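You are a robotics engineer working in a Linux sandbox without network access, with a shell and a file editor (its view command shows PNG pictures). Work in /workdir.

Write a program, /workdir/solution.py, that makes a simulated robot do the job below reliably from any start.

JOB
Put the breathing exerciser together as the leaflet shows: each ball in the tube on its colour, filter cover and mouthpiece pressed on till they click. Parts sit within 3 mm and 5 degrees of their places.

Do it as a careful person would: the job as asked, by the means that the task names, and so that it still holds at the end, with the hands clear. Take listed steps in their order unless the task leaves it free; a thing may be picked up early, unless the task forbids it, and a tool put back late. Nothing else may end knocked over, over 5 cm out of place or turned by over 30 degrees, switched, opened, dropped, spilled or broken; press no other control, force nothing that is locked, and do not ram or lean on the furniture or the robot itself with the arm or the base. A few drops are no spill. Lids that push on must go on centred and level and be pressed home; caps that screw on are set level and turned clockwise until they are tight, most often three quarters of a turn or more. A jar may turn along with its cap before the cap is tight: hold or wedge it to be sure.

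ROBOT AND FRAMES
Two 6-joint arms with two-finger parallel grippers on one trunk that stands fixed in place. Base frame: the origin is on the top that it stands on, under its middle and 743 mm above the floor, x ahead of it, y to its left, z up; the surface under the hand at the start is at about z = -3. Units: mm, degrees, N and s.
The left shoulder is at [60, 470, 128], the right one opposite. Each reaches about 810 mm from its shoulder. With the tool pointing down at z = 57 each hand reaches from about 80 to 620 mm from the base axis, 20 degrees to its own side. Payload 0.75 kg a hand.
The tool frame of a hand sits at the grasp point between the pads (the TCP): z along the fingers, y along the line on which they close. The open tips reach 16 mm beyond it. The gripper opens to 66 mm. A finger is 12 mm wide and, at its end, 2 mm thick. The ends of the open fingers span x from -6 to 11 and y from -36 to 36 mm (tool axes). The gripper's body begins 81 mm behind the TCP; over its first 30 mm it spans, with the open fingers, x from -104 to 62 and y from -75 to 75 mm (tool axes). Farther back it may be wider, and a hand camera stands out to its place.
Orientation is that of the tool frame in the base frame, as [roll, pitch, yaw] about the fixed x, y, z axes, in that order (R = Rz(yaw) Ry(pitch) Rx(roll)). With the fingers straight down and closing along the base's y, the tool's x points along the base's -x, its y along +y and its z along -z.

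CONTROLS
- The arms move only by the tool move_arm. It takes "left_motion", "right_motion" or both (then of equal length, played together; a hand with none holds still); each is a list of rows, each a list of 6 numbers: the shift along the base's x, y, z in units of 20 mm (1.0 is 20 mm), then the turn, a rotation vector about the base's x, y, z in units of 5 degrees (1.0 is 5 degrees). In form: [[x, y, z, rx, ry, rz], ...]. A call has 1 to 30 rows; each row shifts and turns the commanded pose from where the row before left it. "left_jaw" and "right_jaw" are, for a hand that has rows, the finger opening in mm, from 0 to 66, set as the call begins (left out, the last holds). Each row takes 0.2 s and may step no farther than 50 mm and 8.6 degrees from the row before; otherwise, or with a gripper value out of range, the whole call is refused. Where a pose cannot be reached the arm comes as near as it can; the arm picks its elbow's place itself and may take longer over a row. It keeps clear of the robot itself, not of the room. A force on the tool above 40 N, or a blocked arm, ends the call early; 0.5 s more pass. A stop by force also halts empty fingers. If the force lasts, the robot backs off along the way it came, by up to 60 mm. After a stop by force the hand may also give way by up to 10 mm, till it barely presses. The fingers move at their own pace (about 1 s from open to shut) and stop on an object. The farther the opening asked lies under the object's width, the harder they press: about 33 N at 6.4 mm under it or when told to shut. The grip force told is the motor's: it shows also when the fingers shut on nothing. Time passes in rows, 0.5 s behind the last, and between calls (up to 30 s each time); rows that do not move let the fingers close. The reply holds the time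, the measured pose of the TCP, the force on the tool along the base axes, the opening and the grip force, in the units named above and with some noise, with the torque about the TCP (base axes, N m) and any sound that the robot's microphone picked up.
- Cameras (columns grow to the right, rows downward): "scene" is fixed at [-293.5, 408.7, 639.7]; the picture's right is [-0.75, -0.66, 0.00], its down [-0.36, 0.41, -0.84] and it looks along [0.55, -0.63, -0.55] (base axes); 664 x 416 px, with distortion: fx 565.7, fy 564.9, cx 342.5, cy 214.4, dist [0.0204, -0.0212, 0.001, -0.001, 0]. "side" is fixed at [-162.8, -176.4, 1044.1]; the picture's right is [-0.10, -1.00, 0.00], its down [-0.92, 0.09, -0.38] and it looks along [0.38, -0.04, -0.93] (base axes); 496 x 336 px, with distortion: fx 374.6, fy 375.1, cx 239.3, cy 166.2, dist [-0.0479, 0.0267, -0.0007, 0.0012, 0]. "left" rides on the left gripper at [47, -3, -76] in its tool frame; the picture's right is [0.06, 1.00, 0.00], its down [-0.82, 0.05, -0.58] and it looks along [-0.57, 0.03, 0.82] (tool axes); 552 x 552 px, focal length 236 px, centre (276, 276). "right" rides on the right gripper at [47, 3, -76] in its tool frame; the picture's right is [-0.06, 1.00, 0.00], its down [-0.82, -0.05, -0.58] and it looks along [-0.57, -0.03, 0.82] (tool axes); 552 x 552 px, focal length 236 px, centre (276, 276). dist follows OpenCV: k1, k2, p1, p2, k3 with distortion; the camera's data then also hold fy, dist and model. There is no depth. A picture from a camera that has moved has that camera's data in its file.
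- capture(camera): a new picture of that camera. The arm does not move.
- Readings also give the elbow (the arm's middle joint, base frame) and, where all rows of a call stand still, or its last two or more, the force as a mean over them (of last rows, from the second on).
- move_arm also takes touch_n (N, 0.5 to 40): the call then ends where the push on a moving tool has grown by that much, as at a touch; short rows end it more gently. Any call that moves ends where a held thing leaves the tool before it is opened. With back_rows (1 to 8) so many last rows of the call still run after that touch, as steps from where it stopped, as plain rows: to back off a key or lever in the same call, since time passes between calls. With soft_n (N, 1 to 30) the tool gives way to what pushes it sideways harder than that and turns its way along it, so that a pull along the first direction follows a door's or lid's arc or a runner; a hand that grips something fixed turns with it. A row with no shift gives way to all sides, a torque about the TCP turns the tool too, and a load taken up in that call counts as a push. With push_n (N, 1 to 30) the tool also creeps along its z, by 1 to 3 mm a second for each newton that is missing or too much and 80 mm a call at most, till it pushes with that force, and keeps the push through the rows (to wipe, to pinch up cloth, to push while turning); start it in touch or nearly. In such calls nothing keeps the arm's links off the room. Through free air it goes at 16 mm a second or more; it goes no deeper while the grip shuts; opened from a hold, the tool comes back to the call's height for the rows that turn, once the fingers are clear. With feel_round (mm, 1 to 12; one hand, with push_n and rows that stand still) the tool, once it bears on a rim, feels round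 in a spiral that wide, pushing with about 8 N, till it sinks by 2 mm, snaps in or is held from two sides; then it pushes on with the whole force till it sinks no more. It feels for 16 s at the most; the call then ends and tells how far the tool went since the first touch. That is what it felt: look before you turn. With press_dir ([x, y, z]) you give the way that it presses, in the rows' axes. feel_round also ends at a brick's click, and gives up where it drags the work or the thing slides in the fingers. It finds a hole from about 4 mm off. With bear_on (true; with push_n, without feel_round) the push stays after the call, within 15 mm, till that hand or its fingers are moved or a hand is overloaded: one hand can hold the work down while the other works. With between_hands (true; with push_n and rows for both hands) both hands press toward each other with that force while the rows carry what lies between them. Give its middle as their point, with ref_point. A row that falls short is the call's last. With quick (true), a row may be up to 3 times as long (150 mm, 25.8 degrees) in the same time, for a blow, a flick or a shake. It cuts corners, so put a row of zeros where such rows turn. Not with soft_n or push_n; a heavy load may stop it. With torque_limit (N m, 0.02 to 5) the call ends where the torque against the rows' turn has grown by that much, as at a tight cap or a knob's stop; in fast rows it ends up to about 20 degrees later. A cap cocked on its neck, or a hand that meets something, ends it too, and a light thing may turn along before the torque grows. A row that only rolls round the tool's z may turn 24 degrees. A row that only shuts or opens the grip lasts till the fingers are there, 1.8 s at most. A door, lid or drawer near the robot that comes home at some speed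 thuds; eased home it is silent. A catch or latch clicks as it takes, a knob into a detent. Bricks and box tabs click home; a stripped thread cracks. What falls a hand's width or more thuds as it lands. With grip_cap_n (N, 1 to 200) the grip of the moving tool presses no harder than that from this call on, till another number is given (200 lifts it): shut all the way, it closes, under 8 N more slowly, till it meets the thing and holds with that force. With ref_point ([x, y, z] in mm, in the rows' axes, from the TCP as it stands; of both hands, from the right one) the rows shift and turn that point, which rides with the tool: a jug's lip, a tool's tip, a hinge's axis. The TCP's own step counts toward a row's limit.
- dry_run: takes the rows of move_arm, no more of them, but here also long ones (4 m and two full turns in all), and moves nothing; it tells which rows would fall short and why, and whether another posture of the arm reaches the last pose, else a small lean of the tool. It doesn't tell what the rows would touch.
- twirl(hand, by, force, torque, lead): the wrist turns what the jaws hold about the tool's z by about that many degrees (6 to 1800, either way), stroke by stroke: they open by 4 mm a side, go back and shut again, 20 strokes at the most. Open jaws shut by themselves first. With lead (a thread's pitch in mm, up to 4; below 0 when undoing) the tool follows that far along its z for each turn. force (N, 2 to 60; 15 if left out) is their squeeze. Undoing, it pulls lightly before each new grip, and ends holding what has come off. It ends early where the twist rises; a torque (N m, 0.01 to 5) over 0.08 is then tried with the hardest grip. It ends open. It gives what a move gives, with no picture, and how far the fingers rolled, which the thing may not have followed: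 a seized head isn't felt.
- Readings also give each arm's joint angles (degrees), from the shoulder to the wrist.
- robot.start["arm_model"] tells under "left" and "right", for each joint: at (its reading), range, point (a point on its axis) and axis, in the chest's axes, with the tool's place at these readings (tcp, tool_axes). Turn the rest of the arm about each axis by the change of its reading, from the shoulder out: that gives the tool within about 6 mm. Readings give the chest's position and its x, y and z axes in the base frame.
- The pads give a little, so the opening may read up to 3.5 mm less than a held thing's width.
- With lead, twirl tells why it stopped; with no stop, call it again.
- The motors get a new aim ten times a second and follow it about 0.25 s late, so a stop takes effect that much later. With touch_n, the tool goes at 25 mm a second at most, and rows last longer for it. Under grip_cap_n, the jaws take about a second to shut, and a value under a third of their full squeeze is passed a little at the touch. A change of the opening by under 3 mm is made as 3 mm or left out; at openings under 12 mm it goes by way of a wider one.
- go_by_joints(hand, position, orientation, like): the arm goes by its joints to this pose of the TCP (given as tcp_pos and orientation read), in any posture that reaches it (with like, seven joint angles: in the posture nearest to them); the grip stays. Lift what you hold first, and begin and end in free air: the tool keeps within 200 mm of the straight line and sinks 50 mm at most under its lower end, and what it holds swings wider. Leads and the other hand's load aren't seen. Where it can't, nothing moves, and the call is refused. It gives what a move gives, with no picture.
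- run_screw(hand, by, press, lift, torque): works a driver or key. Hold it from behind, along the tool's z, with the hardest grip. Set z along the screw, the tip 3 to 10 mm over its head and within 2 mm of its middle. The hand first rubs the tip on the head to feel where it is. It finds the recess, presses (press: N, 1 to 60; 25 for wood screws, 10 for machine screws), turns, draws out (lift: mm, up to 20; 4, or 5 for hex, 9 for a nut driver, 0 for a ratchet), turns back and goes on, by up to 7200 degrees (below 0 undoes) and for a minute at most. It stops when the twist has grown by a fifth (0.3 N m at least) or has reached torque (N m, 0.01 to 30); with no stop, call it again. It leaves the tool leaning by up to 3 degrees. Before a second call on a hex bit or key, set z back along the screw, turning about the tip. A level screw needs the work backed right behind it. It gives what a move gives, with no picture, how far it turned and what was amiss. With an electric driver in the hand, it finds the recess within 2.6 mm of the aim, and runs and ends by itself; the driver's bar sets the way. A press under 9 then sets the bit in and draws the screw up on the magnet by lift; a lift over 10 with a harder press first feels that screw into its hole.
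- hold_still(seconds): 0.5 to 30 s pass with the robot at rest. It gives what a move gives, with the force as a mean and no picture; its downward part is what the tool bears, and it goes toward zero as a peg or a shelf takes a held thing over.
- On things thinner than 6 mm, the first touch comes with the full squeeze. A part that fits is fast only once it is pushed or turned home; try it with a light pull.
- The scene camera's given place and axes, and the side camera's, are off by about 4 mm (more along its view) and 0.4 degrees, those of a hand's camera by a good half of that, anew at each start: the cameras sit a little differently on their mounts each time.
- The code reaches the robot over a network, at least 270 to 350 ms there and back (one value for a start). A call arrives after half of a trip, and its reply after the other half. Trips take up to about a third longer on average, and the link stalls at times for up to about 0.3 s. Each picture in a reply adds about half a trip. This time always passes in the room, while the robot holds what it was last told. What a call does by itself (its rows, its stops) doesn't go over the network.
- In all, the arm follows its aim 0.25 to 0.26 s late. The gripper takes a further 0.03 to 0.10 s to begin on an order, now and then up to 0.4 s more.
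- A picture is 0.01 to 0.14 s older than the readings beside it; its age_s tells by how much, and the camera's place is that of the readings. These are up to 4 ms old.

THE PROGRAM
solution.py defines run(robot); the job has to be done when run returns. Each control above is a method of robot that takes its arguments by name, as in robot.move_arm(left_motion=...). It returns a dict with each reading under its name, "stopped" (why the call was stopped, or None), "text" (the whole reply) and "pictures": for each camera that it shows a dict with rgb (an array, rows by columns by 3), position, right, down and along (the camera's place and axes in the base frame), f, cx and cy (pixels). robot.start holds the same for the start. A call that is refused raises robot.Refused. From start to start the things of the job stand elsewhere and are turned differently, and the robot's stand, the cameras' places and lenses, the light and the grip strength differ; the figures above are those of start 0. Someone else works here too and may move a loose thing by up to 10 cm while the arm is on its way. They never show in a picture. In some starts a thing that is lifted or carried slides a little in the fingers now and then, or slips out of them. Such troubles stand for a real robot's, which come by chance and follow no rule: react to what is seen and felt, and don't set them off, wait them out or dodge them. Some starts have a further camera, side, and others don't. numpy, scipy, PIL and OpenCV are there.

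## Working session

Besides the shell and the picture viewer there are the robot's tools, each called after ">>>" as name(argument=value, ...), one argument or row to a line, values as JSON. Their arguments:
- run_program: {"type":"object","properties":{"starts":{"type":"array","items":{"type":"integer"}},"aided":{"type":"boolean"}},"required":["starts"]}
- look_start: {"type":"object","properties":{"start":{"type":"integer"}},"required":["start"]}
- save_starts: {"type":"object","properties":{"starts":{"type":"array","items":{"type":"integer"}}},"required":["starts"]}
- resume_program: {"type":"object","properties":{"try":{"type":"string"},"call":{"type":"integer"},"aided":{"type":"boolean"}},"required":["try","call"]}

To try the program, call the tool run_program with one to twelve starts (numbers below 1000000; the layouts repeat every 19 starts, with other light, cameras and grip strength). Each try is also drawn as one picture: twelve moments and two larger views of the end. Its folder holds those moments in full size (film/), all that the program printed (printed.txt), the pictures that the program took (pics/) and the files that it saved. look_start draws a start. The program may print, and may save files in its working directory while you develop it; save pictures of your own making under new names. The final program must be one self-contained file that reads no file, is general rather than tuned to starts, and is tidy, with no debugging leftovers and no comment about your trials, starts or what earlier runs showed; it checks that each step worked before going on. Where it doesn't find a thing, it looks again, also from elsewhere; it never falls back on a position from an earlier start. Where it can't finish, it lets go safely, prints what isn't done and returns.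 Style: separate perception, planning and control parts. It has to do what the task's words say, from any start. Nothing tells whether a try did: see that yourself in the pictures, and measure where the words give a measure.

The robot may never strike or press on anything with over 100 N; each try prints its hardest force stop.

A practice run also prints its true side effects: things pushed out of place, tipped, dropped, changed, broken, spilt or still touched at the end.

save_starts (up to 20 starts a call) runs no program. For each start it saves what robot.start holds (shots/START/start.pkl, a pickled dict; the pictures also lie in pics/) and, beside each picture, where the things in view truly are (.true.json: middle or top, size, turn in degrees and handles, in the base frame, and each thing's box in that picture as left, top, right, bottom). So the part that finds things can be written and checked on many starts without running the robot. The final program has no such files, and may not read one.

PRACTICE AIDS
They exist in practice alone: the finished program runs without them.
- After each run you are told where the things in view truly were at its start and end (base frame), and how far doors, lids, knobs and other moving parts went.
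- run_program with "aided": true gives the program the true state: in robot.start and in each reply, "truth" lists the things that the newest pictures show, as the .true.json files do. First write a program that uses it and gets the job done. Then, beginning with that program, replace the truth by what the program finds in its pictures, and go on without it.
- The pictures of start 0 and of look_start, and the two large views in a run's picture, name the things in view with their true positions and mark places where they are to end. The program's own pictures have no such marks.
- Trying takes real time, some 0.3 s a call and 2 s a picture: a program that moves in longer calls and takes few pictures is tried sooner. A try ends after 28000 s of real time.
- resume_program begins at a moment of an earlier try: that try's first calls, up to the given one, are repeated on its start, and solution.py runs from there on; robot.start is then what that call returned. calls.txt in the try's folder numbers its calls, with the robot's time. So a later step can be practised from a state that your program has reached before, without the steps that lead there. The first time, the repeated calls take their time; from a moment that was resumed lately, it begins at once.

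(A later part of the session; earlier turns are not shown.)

```bash
cd /workdir; wc -l src/*.py; cat src/c_*.py src/f_*.py
```

```text
    91 src/a_geometry.py
    82 src/b_arm_model.py
   254 src/c_shapes.py
   102 src/d_views.py
   169 src/e_calibration.py
   113 src/f_fitting.py
   199 src/g_search.py
   141 src/h_world.py
   448 src/i_planning.py
   236 src/j_control.py
   351 src/k_job.py
  2186 total
# ======================================================================================
# Shapes
# ======================================================================================

@dataclass(eq=False)
class Solid:
    """A profile of (r, z) corners, anticlockwise, swept round a point or round a rectangle."""

    colour: str
    profile: list
    centre: tuple = (0, 0)
    core: tuple = (0, 0)

    def __post_init__(self):
        self.profile = np.array(self.profile, float)
        self.radius, self.top = self.profile.max(0)
        self.bottom = self.profile[:, 1].min()

    def sweep(self, pitch):
        """Places on the core, each with the outward headings before and after it."""
        steps = max(2, round(self.radius * np.pi / 2 / pitch))
        corners = np.array([(1, 1), (-1, 1), (-1, -1), (1, -1)]) * self.core
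        stations = []
        for k, (corner, following) in enumerate(zip(corners, np.roll(corners, -1, 0))):
            headings = (k + np.linspace(0, 1, steps + 1)) * np.pi / 2
            stations += [(*corner, a, b) for a, b in zip(headings, headings[1:])]
            stations += [(*place, headings[-1], headings[-1])
                         for place in spaced(corner, following, pitch)]
        return np.array(stations)

    def edges(self, pitch):
        """Points on the edges between facets, each with both facets' normals: (n, 3, 3)."""
        stations = self.sweep(pitch)
        origin = np.c_[stations[:, :2] + self.centre, np.zeros(len(stations))]
        before, after = stations[:, 2:].T
        middle = (before + after) / 2

        def around(heading, r, z):
            return np.c_[r * np.cos(heading), r * np.sin(heading), np.full(len(heading), z)]

        sides = np.roll(self.profile, -1, 0) - self.profile
        normals = unit(sides[:, ::-1] * [1, -1])
        edges = []
        for k, corner in enumerate(self.profile):
            if corner[0] > 0:
                edges.append(np.stack([origin + around(middle, *corner),
                                       around(middle, *normals[k - 1]),
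                                       around(middle, *normals[k])], 1))
            if normals[k][0] > 0:
                for place in spaced(corner, corner + sides[k], pitch):
                    edges.append(np.stack([origin + around(middle, *place),
                                           around(before, *normals[k]),
                                           around(after, *normals[k])], 1)[after > before])
        return np.vstack(edges)

    def outward(self, points):
        """How far points lie outside the core, seen from above."""
        beyond = abs(points[..., :2] - self.centre) - self.core
        a, b = beyond[..., 0], beyond[..., 1]
        return np.hypot(np.maximum(a, 0), np.maximum(b, 0)) + np.minimum(np.maximum(a, b), 0)

    def distance(self, points):
        """Signed distance to the solid with its profile filled out to a rectangle."""
        a = self.outward(points) - self.radius
        b = np.maximum(points[..., Z] - self.top, self.bottom - points[..., Z])
        return np.hypot(np.maximum(a, 0), np.maximum(b, 0)) + np.minimum(np.maximum(a, b), 0)

    def contains(self, points):
        near = self.distance(points) < 0
        r, z = np.maximum(self.outward(points[near]), 1e-3), points[near][:, Z]
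        inside = np.zeros(r.shape, bool)
        for (r0, z0), (r1, z1) in zip(self.profile, np.roll(self.profile, -1, 0)):
            if z0 != z1:
                inside ^= ((z0 > z) != (z1 > z)) & (r < r0 + (z - z0) * (r1 - r0) / (z1 - z0))
        near[near] = inside
        return near


def spaced(start, end, pitch):
    """The middles of the pieces, each about pitch long, into which a line divides."""
    count = round(norm(end - start) / pitch)
    return start + (end - start) * (np.arange(count)[:, None] + 0.5) / max(count, 1)


def ring(colour, inner, outer, bottom, top, bevels=(0, 0, 0, 0), **where):
    """A tube, or with inner 0 a rod or a slab. Bevels go anticlockwise from the outer foot."""
    a, b, c, d = bevels
    corners = [(outer - a, bottom), (outer, bottom + a), (outer, top - b), (outer - b, top),
               (inner + c, top), (inner, top - c), (inner, bottom + d), (inner + d, bottom)]
    return Solid(colour, list(dict.fromkeys(corners)), **where)


def slab(colour, length, width, bottom, top, rounding):
    """A box with rounded edges."""
    arc = [(0, 0)] + [(1 + rounding * np.sin(a), rounding * (1 - np.cos(a)))
                      for a in np.linspace(0, np.pi / 2, 5)]
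    return Solid(colour, [(r, bottom + z) for r, z in arc] + [(r, top - z) for r, z in arc[::-1]],
                 core=(length / 2 - rounding - 1, width / 2 - rounding - 1))


@dataclass(eq=False)
class Shape:
    """A kind of thing. Its origin is the middle of its foot and z is up, as it is assembled.

    tilts lists the angles (degrees about x) at which it can rest on a table.
    """

    name: str
    solids: list
    tilts: tuple = (0,)
    pitch: float = 1.5

    @cached_property
    def edges(self):
        return np.vstack([solid.edges(self.pitch) for solid in self.solids])

    @cached_property
    def edge_colours(self):
        return [solid.colour for solid in self.solids for _ in solid.edges(self.pitch)]

    @cached_property
    def height(self):
        return max(solid.top for solid in self.solids)

    @cached_property
    def half_size(self):
        return abs(self.edges[:, 0] - UP * self.height / 2).max(0)

    @property
    def colour(self):
        return self.solids[0].colour

    @property
    def is_round(self):
        return not any(self.solids[0].core)

    @cached_property
    def rests(self):
        return [self.grounded(turn(X, tilt * DEG)) for tilt in self.tilts]

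    def grounded(self, attitude):
        """Its pose on the table in an attitude, with its middle over the origin."""
        pose = attitude @ shift(z=-self.height / 2)
        return shift(z=-apply(pose, self.edges[:, 0])[:, Z].min()) @ pose

    def distance(self, points):
        return np.min([solid.distance(points) for solid in self.solids], 0)

    def contains(self, points):
        return np.any([solid.contains(points) for solid in self.solids], 0)


@dataclass(eq=False)
class Thing:
    shape: Shape
    pose: np.ndarray

    @property
    def middle(self):
        return self.pose[:3, 3] + self.pose[:3, Z] * self.shape.height / 2

    @property
    def rest(self):
        """The nearest of the attitudes in which its shape can rest."""
        return max(self.shape.rests, key=lambda rest: -abs(np.arccos(0.999 * rest[Z, Z])
                                                           - np.arccos(0.999 * self.pose[Z, Z])))

    @property
    def lowest(self):
        return apply(self.pose, self.shape.edges[:, 0])[:, Z].min()

    def distance(self, points):
        return self.shape.distance(apply(inverse(self.pose), points))


PLATE, COLLAR_DEPTH, COVER_SHOULDER, BOARD_PLATE = 12.0, 10.0, 28.0, 8.0
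TUBE_SOCKETS = {"red": (-75.0, 8.0), "yellow": (-30.0, 8.0), "green": (15.0, 8.0)}
FILTER_SOCKET = (78.0, 8.0)

BASE = Shape("base",
             [slab("blue", 220, 90, 0, PLATE, 3)]
             + [ring(colour, 14.4, 18, PLATE, 26, centre=at) for colour, at in TUBE_SOCKETS.items()]
             + [ring("white", 12.5, 16, PLATE, 23.7, centre=FILTER_SOCKET)], pitch=2.5)
TUBE = Shape("tube", [ring("clear", 11.5, 13.7, 0, 100)], tilts=(0, 90), pitch=2.0)
BALLS = {colour: Shape(colour + " ball",
                       [Solid(colour, [(10 * np.sin(a).round(6), 10 - 10 * np.cos(a))
                                       for a in np.linspace(0, np.pi, 17)])], pitch=2.0)
         for colour in TUBE_SOCKETS}
BRIDGE = Shape("bridge",
               [slab("blue", 132, 38, COLLAR_DEPTH, 22, 3)]
               + [ring("blue", 14.5, 18, 0, COLLAR_DEPTH, centre=(x, 0)) for x in (-45, 0, 45)],
               tilts=(0, 90, 180), pitch=2.0)
FILTER = Shape("filter", [ring("dark", 0, 11.8, 0, 24)], tilts=(0, 90))
COVER = Shape("filter cover",
              [Solid("white", [(20, 0), (20, 26.75), (18.75, COVER_SHOULDER), (5, COVER_SHOULDER),
                               (5, 25), (16.5, 25), (16.5, 0)]),
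               ring("white", 4.8, 7.8, COVER_SHOULDER, 44, (0, 0.9, 0, 0))], tilts=(0, 90, 126))
MOUTHPIECE = Shape("mouthpiece", [ring("purple", 8, 14.5, 0, 6, (0, 0, 0, 1.4)),
                                  ring("purple", 8.3, 11.9, 6, 50)], tilts=(93, 0, 180))

BOARD = Shape("drying board",
              [slab("white", 200, 130, 0, BOARD_PLATE, 2.5)]
              + [ring("white", 0, 8, BOARD_PLATE, 22, centre=(x, 32)) for x in (-60, 0, 60)]
              + [ring("white", 5, 8, BOARD_PLATE, 11, centre=(x, -30)) for x in (-60, 0, 60)],
              pitch=3.0)
POT = Shape("pot", [ring("clay", 0, 55, 0, 90)], pitch=5.0)
PLANT = Shape("plant", [ring("green", 0, 100, 0, 260)], pitch=20.0)
LEAFLET_LEAN = 30 * DEG
LEAFLET = Shape("leaflet", [ring("white", 0, 1, 0, 1, core=(209, 149))], pitch=6.0)
STAND = Shape("leaflet's stand", [ring("white", 0, 1, -240, 1, core=(209, 153))], pitch=40.0)
# An arm's foot, with the berth that the robot gives it.
PEDESTAL = Shape("pedestal", [ring("dark", 0, 1, 0, 12, core=(160, 109), centre=(-50, 0)),
                              ring("dark", 0, 117, 0, 93), ring("dark", 0, 80, 0, 195)], pitch=40.0)
MAST = Shape("mast", [ring("dark", 0, 60, 0, 110), ring("dark", 0, 45, 0, 800)], pitch=40.0)


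@dataclass(eq=False)
class Seat:
    """A part's place on the base.

    The part engages over the last depth mm, and is let go drop mm above its place. One that
    has to click on has a ledge for the fingertips to press on, that high above its foot.
    """

    name: str
    shape: Shape
    place: tuple
    depth: float
    drop: float = 0.0
    ledge: float = 0.0


# The leaflet's steps, in their order; within a step the order is free.
STEPS = [
    [Seat(f"tube on {colour}", TUBE, (*at, PLATE), 14) for colour, at in TUBE_SOCKETS.items()],
    [Seat(f"{colour} ball", BALLS[colour], (*at, PLATE), 0, drop=98)
     for colour, at in TUBE_SOCKETS.items()],
    [Seat("bridge", BRIDGE, (*TUBE_SOCKETS["yellow"], PLATE + TUBE.height - COLLAR_DEPTH),
          COLLAR_DEPTH)],
    [Seat("filter", FILTER, (*FILTER_SOCKET, PLATE), 14)],
    [Seat("filter cover", COVER, (*FILTER_SOCKET, PLATE), 24, ledge=COVER_SHOULDER)],
    [Seat("mouthpiece", MOUTHPIECE, (*FILTER_SOCKET, PLATE + COVER_SHOULDER), 16, ledge=6)],
]


@cache
def assembly(seats):
    """The shape of the base together with the parts in the given seats."""
    return Shape("exerciser", BASE.solids + [
        Solid(solid.colour, solid.profile + [0, seat.place[Z]],
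              np.add(solid.centre, seat.place[:2]), solid.core)
        for seat in seats if not seat.drop for solid in seat.shape.solids], pitch=BASE.pitch)


# ======================================================================================
# Perception: fitting shapes to the edges in pictures
# ======================================================================================

CONTRASTS = np.float32([(2, -2, 0), (0, -2, 2), (0.33, 0.33, 0.33)])


def unhidden(points, eye, others):
    """Which of the points none of the other things hides from the eye."""
    sight, length, free = unit(eye - points), norm(eye - points), np.ones(len(points), bool)
    for other in others:
        size = norm(other.shape.half_size)
        nearest = ((other.middle - points) * sight).sum(1)
        close = ((norm(np.cross(other.middle - points, sight)) < size + 2)
                 & (nearest > -size) & (nearest < length + size))
        if close.any():
            steps = (nearest[close, None] + np.arange(-size, size, 4)).clip(3, length[close, None])
            lines = points[close, None] + sight[close, None] * steps[..., None]
            free[close] &= other.distance(lines).min(1) > 0.7
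    return free


def visible_edges(thing, view, others, most=600):
    """Edge points that show in a view, the way across each, and the label within outlines."""
    points, first, second = thing.shape.edges.transpose(1, 0, 2)
    sight = unit(apply(inverse(thing.pose), view.pose[None, :3, 3]) - points)
    a, b = (first * sight).sum(1), (second * sight).sum(1)
    outline = a * b < 0
    keep = outline | (np.minimum(a, b) > 0.08) & ((first * second).sum(1) < 0.8)
    keep &= np.random.default_rng(0).random(len(keep)) * keep.sum() < most
    labels = np.array([LABEL[colour] for colour in thing.shape.edge_colours]) * outline
    across = unit(np.cross(np.cross(first, second), sight))
    across *= np.where((across * (first + second)).sum(1, keepdims=True) < 0, -1, 1)
    steps = np.arange(1, min(100, 2 * norm(thing.shape.half_size)), 1.7)[:, None]
    lines = (points + 0.15 * across)[keep, None] + sight[keep, None] * steps
    keep[keep] = ~thing.shape.contains(lines).any(1)
    points = apply(thing.pose, points)
    keep &= apply(inverse(view.pose), points)[:, Z] > 20
    keep[keep] = unhidden(points[keep], view.pose[:3, 3], others)
    return points[keep], across[keep] @ thing.pose[:3, :3].T, labels[keep]


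def edge_candidates(thing, view, others, frame, reach, most):
    """Searches across each visible edge for changes of colour, up to reach mm either way.

    Returns their offsets in pixels and their likelihoods, and by how many pixels each edge
    moves as the thing shifts and turns in the given frame.
    """
    points, across, labels = visible_edges(thing, view, others, most)
    if len(points) < 8:
        return None
    local, normals = apply(inverse(view.pose), points), across @ view.pose[:3, :2]
    scale = view.lens[0, 0] / local[:, Z] / norm(normals)
    pixels, normals = view.pixels(local), unit(normals)
    half = int(4 * (3.5 + reach * np.median(scale)))
    offsets = np.arange(-half, half + 1) / 4
    lanes = pixels[:, None] + normals[:, None] * offsets[:, None]
    sideways = (normals[:, ::-1] * [1, -1])[:, None]
    profile = sum(np.float32(sample(view.rgb, lanes + k * sideways)) for k in (-1, 0, 1)) / 3
    change = ndimage.gaussian_filter1d(profile, 2.5, axis=1, order=1, mode="nearest") * 4
    strength = norm(change @ CONTRASTS.T) / (profile.mean() + 20)
    shown = ndimage.minimum_filter1d(sample(view.clear, lanes), 13) > 0
    strength *= (strength == ndimage.maximum_filter1d(strength, 7)) & shown
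    own = np.float32(sample(view.labels, lanes, cv2.INTER_NEAREST) == labels[:, None])
    drop = -ndimage.gaussian_filter1d(own * (labels > 0)[:, None], 8, order=1) * 20
    likelihood = strength ** 2 / (strength ** 2 + 0.03 ** 2) * (0.4 + 0.6 * np.clip(drop, -0.5, 1))
    best = np.argsort(-likelihood, 1)[:, :6]
    slopes = np.c_[across @ frame[:3, :3], np.cross(points - frame[:3, 3], across) @ frame[:3, :3]]
    keep = shown[:, half]
    return (offsets[best][keep], np.take_along_axis(likelihood, best, 1)[keep],
            (slopes * scale[:, None])[keep])


def settle(offsets, likelihood, slopes, expected, spread, reach):
    """The step that best puts the edges on candidates, and the share of them that lie on one."""
    scale = norm(slopes[:, :3])[:, None]
    trial = np.minimum(spread, reach / 2 / (np.sqrt(((slopes / scale) ** 2).mean(0)) + 1e-9))
    steps = np.random.default_rng(0).normal(size=(min(1 + 3 * int(reach - 1), 20), 6)) * trial * 0.7
    steps[0] = 0
    for width in np.geomspace(reach / 4, 0.15, 12):
        blur = np.hypot(0.45, width * scale)
        miss = offsets - (steps @ slopes.T)[..., None]
        odds = likelihood * np.exp(-0.5 * (miss / blur) ** 2) / 0.1
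        weight = odds / (1 + odds.sum(2, keepdims=True)) / (2 * blur) ** 2
        normal = (slopes.T * weight.sum(2)[:, None]) @ slopes + np.diag(spread ** -2)
        pull = (weight * offsets).sum(2) @ slopes + expected / spread ** 2
        steps = np.linalg.solve(normal, pull[..., None])[..., 0]
    merit = np.log1p(odds.sum(2)).sum(1) / 4 - 0.5 * norm((steps - expected) / spread) ** 2
    return steps[merit.argmax()], np.minimum(odds[merit.argmax()].sum(1) / 3, 1).mean()


def fit(thing, views, spread, reach, others=(), frame=None):
    """Moves a thing onto its edges in the views. Returns it and the share of edges found.

    spread tells how far it may shift (mm) and turn (degrees) in the frame, which by default
    has the base frame's axes and lies in the thing's middle.
    """
    frame = make_pose(position=thing.middle) if frame is None else frame
    spread = np.array(spread) * np.repeat([1, DEG], 3)
    in_frame, moved, support = inverse(frame) @ thing.pose, np.zeros(6), 0.0
    for lane, most in ((reach, 600), (max(reach / 3, 1.5), 900), (1.0, 2000)):
        pivot = frame @ shift(*moved[:3])
        found = [edge_candidates(thing, view, others, pivot, lane, most / len(views))
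                 for view in views]
        found = [np.vstack(part) for part in zip(*filter(None, found))]
        if not found or len(found[0]) < 12:
            return thing, 0.0
        step, support = settle(*found, -moved, spread, lane)
        moved += step
        thing = Thing(thing.shape, frame @ nudge(np.eye(4), moved) @ in_frame)
    return thing, support
```

```bash
cd /workdir; cat src/h_*.py src/j_*.py
```

```text
class World:
    """What is known of the table. Once it is levelled, the table's top is at z = 0."""

    def __init__(self):
        self.fixtures = ([Thing(MAST, np.eye(4))]
                         + [Thing(PEDESTAL, shift(*SHOULDER[hand][:2])) for hand in HANDS])
        self.loose = []
        self.seated = []
        self.carried = None

    def of_shape(self, shape):
        return [thing for thing in self.loose if thing.shape is shape]

    @property
    def base(self):
        return self.of_shape(BASE)[0]

    def in_seat(self, seat, raised=0.0):
        return Thing(seat.shape, self.base.pose @ shift(*seat.place) @ shift(z=raised))

    def things(self, but=None):
        assembled = [self.in_seat(seat) for seat in self.seated if self.of_shape(BASE)]
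        return self.fixtures + assembled + [thing for thing in self.loose if thing is not but]

    def find_fixtures(self, views, points):
        stand = find_leaflet(points, views)
        self.fixtures += [stand] if stand else []
        for pot in ColourMap(views).candidates(POT, POT.rests[0], self.fixtures, 1):
            self.fixtures.append(Thing(PLANT, pot.pose))

    def open_seats(self, shape):
        """The empty seats for a shape, if its turn has come and a part would show in them."""
        due = next((step for step in STEPS if not set(step) <= set(self.seated)), [])
        return [seat for seat in due if seat.shape is shape and seat not in self.seated
                and not seat.drop and self.of_shape(BASE)]

    def find_missing(self, views, slack, askew):
        colours = ColourMap(views)
        for shape, count in INVENTORY.items():
            count -= len(self.of_shape(shape)) + sum(seat.shape is shape for seat in self.seated)
            count -= shape is self.carried
            if count > 0:
                guessed = [*guesses(shape, colours, self.things(), count),
                           *map(self.in_seat, self.open_seats(shape))]
                self.loose += search(guessed, views, self.things(), count, slack, askew)

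    def track(self, thing, views, reach):
        """Updates a thing from new views. Tells if it is there, or None if they don't show it."""
        others = self.things(but=thing)
        views = best_views(thing, views, others, 5)
        if not views or colour_share(thing, views, others) is None:
            return None
        if thing.shape is BASE:
            whole = Thing(assembly(tuple(self.seated)), thing.pose)
            apart = [other for other in self.fixtures + self.loose if other is not thing]
            fitted, support = fit(whole, views, [8, 8, 1, 0.2, 0.2, 8], reach, apart)
            rating = support * (colour_share(Thing(BASE, fitted.pose), views, others) or 0)
        else:
            # One view says little about the height of a tube or a ball.
            slack = 0.15 if thing.shape in (TUBE, *BALLS.values()) and len(views) == 1 else 1
            fitted, rating = fit_resting(thing, views, others, reach, slack)
        if rating < 0.7 * LEAST_RATING[thing.shape]:
            return False
        thing.pose = fitted.pose
        return True

    def seen_at(self, seat, views):
        """The part of a filled seat as the views show it at or near its place, or None."""
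        home = self.in_seat(seat)
        others = [other for other in self.things() if norm(other.middle - home.middle) > 12]
        views = best_views(home, views, others, 4)
        seen, support = fit(home, views, [2, 2, 4, 3, 3, 1], 5, others)
        if support > 0.4 and (seat.shape is TUBE or (colour_share(seen, views, others) or 0) > 0.4):
            return seen
        return None

    def sits_home(self, seat, views):
        seen = self.seen_at(seat, views)
        return seen is not None and coincide(seen, self.in_seat(seat))

    def refresh(self, views):
        """Follows what has moved and finds what was lost, be it askew or in its seat."""
        self.loose = [thing for thing in self.loose if self.track(thing, views, 6) is not False]
        self.find_missing(views, slack=1.5, askew=True)
        for part in list(self.loose):
            for seat in self.open_seats(part.shape):
                if not seat.ledge and coincide(part, self.in_seat(seat)):
                    self.loose.remove(part)
                    self.seated.append(seat)

    def level(self):
        """Moves everything so that the things' feet lie at z = 0, and returns that move."""
        places = np.array([[*thing.middle[:2], 1] for thing in self.loose]).reshape(-1, 3)
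        heights = np.array([thing.lowest - ground_under(thing, self.things(but=thing))
                            if thing.shape.is_round else thing.pose[Z, 3] for thing in self.loose])
        weights = np.ones(len(heights))
        for _ in range(8):
            plane = np.linalg.solve((places.T * weights) @ places + np.diag([5e3, 5e3, 1e-2]),
                                    (places.T * weights) @ heights)
            weights = 1 / (1 + (places @ plane - heights) ** 2)
        move = nudge(np.eye(4), [0, 0, -plane[2], -plane[1], plane[0], 0])
        for thing in self.loose + self.fixtures[3:]:
            thing.pose = move @ thing.pose
        for thing in self.loose:
            thing.pose = steadied(thing, ground_under(thing, self.things(but=thing)))
        return move


def coincide(thing, other):
    return (norm(thing.middle - other.middle) < 4
            and abs(thing.pose[:3, Z] @ other.pose[:3, Z]) > np.cos(7 * DEG))


def steadied(thing, ground):
    """The pose nearest to a thing's in which it rests on level ground of the given height."""
    rest, about = thing.rest, make_pose(position=thing.middle)
    rise = ground + Thing(thing.shape, rest).middle[Z] - thing.middle[Z]
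    step = np.r_[rise * UP, swing(thing.pose[:3, :3] @ rest[Z, :3], UP)]
    return nudge(about, step) @ inverse(about) @ thing.pose


def part_in_fingers(held, view, others):
    """A held part's pose in the tool frame as the view shows it. The view learns what it hides."""
    tool = view.model.tool(view.joints)
    expected = Thing(held.shape, tool @ held.pose)
    pads = tool @ shift(PAD_X, 0, TIP_Z - held.hold.lead)
    near, near_support = fit(expected, [view], [2, 0.3, 2, 1, 3, 1], 4, others, pads)
    far, far_support = fit(expected, [view], [6, 0.3, 6, 1, 12, 1], 12, others, pads)
    seen = max((0.4, expected), (near_support, near), (far_support - 0.05, far),
               key=lambda pair: pair[0])[1]
    view.blank_out(seen)
    return replace(held, pose=inverse(tool) @ seen.pose)


def shows_ball(ball, view):
    """Whether a view down a tube shows the ball at its foot."""
    span = np.linspace(-5, 5, 7)
    labels = view.labels_at(ball.middle + grid(span, span, [5]))
    return bool(np.mean(labels == LABEL[ball.shape.colour]) > 0.3)


# ======================================================================================
# Control
# ======================================================================================

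class Setback(Exception):
    """A step didn't go as planned."""


class NoWay(Setback):
    """The arm can't get to a pose, and hasn't moved."""


def tool_reading(reply, hand):
    angles = Rotation.from_euler("xyz", reply[hand + "_orientation"], degrees=True)
    return make_pose(angles.as_matrix(), reply[hand + "_tcp_pos"])


class Arm:
    """Moves one arm, making up for the friction and sag of its joints."""

    ROW_UNITS = np.array([20.0] * 3 + [5 * DEG] * 3)
    # How far the command leads each joint to bear the arm, and how much more to move it:
    # a constant part, and a part for each 100 mm of the hand's lever about that joint.
    SAG = DEG * np.array([(0, 0.3, 0, 0, 0, 0), (0, 0.28, 0.16, 0.44, 0.29, 0)])
    FRICTION = DEG * np.array([(0.14, 0.04, 0.2, 0.13, 0.15, 0.13), (0, 0.15, 0.07, 0, 0, 0)])
    LEAD_AT_REST = DEG * np.array([0, -0.72, -0.44, 0, 0, 0])
    # N mm for a radian.
    STIFFNESS = 1e3 * np.array([43, 265, 227, 78, 55, 10.4])

    def __init__(self, robot, hand):
        self.robot, self.hand, self.reply = robot, hand, robot.start
        reading = tool_reading(robot.start, hand)
        self.model = ArmModel(hand, inverse(reading) @ picture_pose(robot.start["pictures"][hand]))
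        self.ideal = ArmModel(hand)
        self.joints, self.trim = nominal_joints(hand, reading), np.zeros(6)
        self.command = self.joints + self.LEAD_AT_REST
        self.held = None
        self.clicked = False

    @property
    def tool(self):
        return self.model.tool(self.joints)

    @property
    def gap(self):
        return self.reply[self.hand + "_finger_gap"]

    @property
    def force(self):
        return np.array(self.reply[self.hand + "_wrist_force"])

    @property
    def squeezes(self):
        return self.reply[self.hand + "_grasp_force"] > 3

    @property
    def grips(self):
        """Whether the held part is still between the fingers."""
        return (-4.5 < self.gap - self.held.hold.width < 7
                and "left the tool" not in str(self.reply["stopped"]))

    def height_over(self, target):
        return apply(self.tool, self.held.middle[None])[0, Z] - target.middle[Z]

    def look(self):
        picture = self.robot.capture(camera=self.hand)["pictures"][self.hand]
        view = View(picture, self.model, self.gap)
        self.joints = view.joints
        return view

    def send(self, commands, **options):
        """Plays joint commands, each in as few rows as it needs."""
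        if not np.isfinite(commands).all():
            raise NoWay("the arm can't reach there")
        commands = np.vstack([self.legal_rows(*pair)
                              for pair in itertools.pairwise([self.command, *commands])])
        for first in range(0, len(commands), 30):
            chunk = commands[first:first + 30]
            poses = self.ideal.tool(np.vstack([self.command, chunk]))
            rows = step_between(poses[:-1], poses[1:]) / self.ROW_UNITS
            try:
                self.reply = self.robot.move_arm(**{self.hand + "_motion": rows.round(6).tolist()},
                                                 **options)
            except self.robot.Refused as refusal:
                raise Setback(f"a move was refused: {refusal}") from refusal
            self.command = chunk[-1]
            self.check_reply()

    def check_reply(self):
        self.joints = nominal_joints(self.hand, tool_reading(self.reply, self.hand))
        self.clicked |= any(sound in str(self.reply.get("heard")) for sound in ("click", "snap"))
        hitch = self.reply["stopped"] or ("out of reach" in self.reply["text"] and "it fell short")
        if hitch:
            self.command = self.joints + self.leads(self.joints)[0]
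        if self.held and not self.grips:
            name, self.held = self.held.shape.name, None
            raise Setback(f"the {name} slipped out")
        if hitch:
            raise Setback(f"a move ended early: {hitch}")

    def set_gap(self, gap):
        self.send([self.command], **{self.hand + "_jaw": float(gap)})

    def follow(self, path, pace=40.0):
        """Goes through close-set joint positions at up to pace mm a row, easing in and out."""
        start, path = self.joints, np.vstack([self.joints, path])
        poses = self.ideal.tool(path)
        steps = step_between(poses[:-1], poses[1:])
        rows = np.r_[0, np.cumsum(np.maximum(norm(steps[:, :3]) / pace,
                                             norm(steps[:, 3:]) / (7.5 * DEG)))]
        count = int(rows[-1] + 1.0) + (rows[-1] > 2)
        shares = np.ones(count)
        if count > 3:
            shares[[0, -1]] = 0.5
        marks = np.cumsum(shares) / shares.sum() * rows[-1]
        goals = np.array([np.interp(marks, rows, column) for column in path.T]).T
        tension, commands = self.tension(), []
        for goal, move in zip(goals, np.diff(np.vstack([start, goals]), axis=0)):
            tension += (np.sign(move) - tension) * np.minimum(abs(move) / (0.15 * DEG), 1)
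            self.trim *= np.exp(-abs(move).max() / (60 * DEG))
            sag, friction = self.leads(goal)
            commands.append(goal + sag + tension * friction)
        self.send(commands)
        self.learn_trim(self.joints - (goals[-2] if count > 1 else start), tension)

    def swing_through(self, *postures):
        self.follow(np.vstack([joint_line(*pair)
                               for pair in itertools.pairwise([self.joints, *postures])]))

    def go_straight(self, goal, pace=15.0):
        step = step_between(self.tool, goal)
        shares = np.linspace(0, 1, 2 + int(norm(step[:3]) / 10))[1:, None]
        path = self.model.joints(nudge(self.tool, shares * step))
        if joint_margin(path).min() < -9 * DEG or abs(path - self.joints).max() > 90 * DEG:
            raise NoWay("the arm can't reach there")
        self.follow(path, pace)

    def leads(self, joints):
        """The lead at which each joint floats, and how far from that its friction holds it."""
        weight = apply(self.ideal.tool(joints), np.array([(0, 0, -110)]))[0]
        lever = self.ideal.jacobian(joints, weight)[Z] / 100
        return (self.SAG[0] + self.SAG[1] * lever + self.trim,
                self.FRICTION[0] + self.FRICTION[1] * abs(lever))

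    def tension(self):
        """How near each joint is to sliding: -1 backward, 1 forward."""
        sag, friction = self.leads(self.joints)
        return np.clip((self.command - self.joints - sag) / friction, -1, 1)

    def slack(self, direction):
        """How much farther the command must lead each joint for it to move that way."""
        return self.leads(self.joints)[1] * (1 - direction * self.tension())

    def learn_trim(self, moved, driven):
        sag, friction = self.leads(self.joints)
        surplus = self.command - self.joints - sag
        sliding = moved * np.sign(driven) > 0.08 * DEG
        self.trim += surplus - np.where(sliding, friction * np.sign(moved),
                                        np.clip(surplus, -friction, friction))

    def legal_rows(self, start, end):
        step = step_between(self.ideal.tool(start), self.ideal.tool(end))
        count = 1 + int(max(norm(step[:3]) / 49, norm(step[3:]) / (8.5 * DEG)))
        return np.linspace(start, end, count + 1)[1:]

    def inch(self, step, point, direction):
        """Makes a small step with a point of the tool, minding errors along direction least.

        It prefers the joints that needn't turn back through their friction.
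        """
        weights = np.diag([1, 1, 1] + [0.7 / DEG] * 3)
        weights[:3, :3] -= 0.6 * np.outer(direction, direction)
        effect = weights @ self.model.jacobian(self.joints, (self.tool @ shift(*point))[:3, 3])
        signs = np.array([[1], [-1]])
        lever, slack = norm(effect.T), self.slack(signs)
        effort = lever * (0.03 + 0.1 * np.sqrt(slack * lever))
        moves = nnls(np.vstack([np.hstack([effect, -effect]), np.diag(effort.ravel())]),
                     np.r_[weights @ step, np.zeros(12)])[0].reshape(2, 6)
        drive = (signs * (moves + np.minimum(0.6 * slack, 3 * moves))).sum(0)
        self.send([self.command + drive])
        return drive

    def home_in(self, goal, point, direction, tolerance):
        """Brings a point of the tool to its goal along a direction, in ever smaller steps."""
        for attempt in range(20):
            error = step_between(self.tool @ shift(*point), goal @ shift(*point))
            ahead = error[:3] @ direction
            aside = np.hypot(norm(error[:3] - ahead * direction), 0.4 * norm(error[3:]) / DEG)
            if abs(ahead) < 0.5 + tolerance and aside < tolerance:
                return
            keep = 0 if ahead < 3 * tolerance and aside < 2 * tolerance else 0.35 * ahead
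            error[:3] -= direction * max(keep, min(ahead - 0.5, aside - tolerance), 0)
            before = self.joints
            drive = self.inch(error, point, direction)
            if norm(self.force) > 22:
                self.ease()
                raise Setback("the hand met something")
            self.learn_trim(self.joints - before, drive)
            tolerance += 0.1 * (attempt > 3)

    def sink(self, goal, point, force):
        """Lowers a point of the tool to its goal and a little beyond, or until it bears a force."""
        start = self.tool[Z, 3]
        for _ in range(30):
            error = step_between(self.tool @ shift(*point), goal @ shift(*point))
            if error[Z] > 4:
                return
            sunk = start - self.tool[Z, 3]
            error *= 0.8 if sunk < 5 else 0.3
            error[Z] = -1.5 if sunk < 5 else -2.5
            self.inch(error, point, -UP)
            if self.force[Z] > force or norm(self.force) > 25:
                return

    def press(self, point, force):
        """Adds a downward force through a point, by way of the joints' springiness.

        The call lingers, since a click between two calls isn't heard.
        """
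        torques = self.model.jacobian(self.joints, point)[Z] * -force
        self.send([self.command + torques / self.STIFFNESS] * 6)

    def press_until_click(self, point, travel):
        """Presses ever harder until something clicks or the hand has sunk by travel mm."""
        floor = self.tool[Z, 3] - travel
        for _ in range(16):
            if self.clicked or norm(self.force) > 32 or self.tool[Z, 3] < floor:
                break
            self.press(point, 3.5)
        self.ease()

    def ease(self):
        """Stops pressing."""
        self.send([self.joints + self.leads(self.joints)[0]])
```

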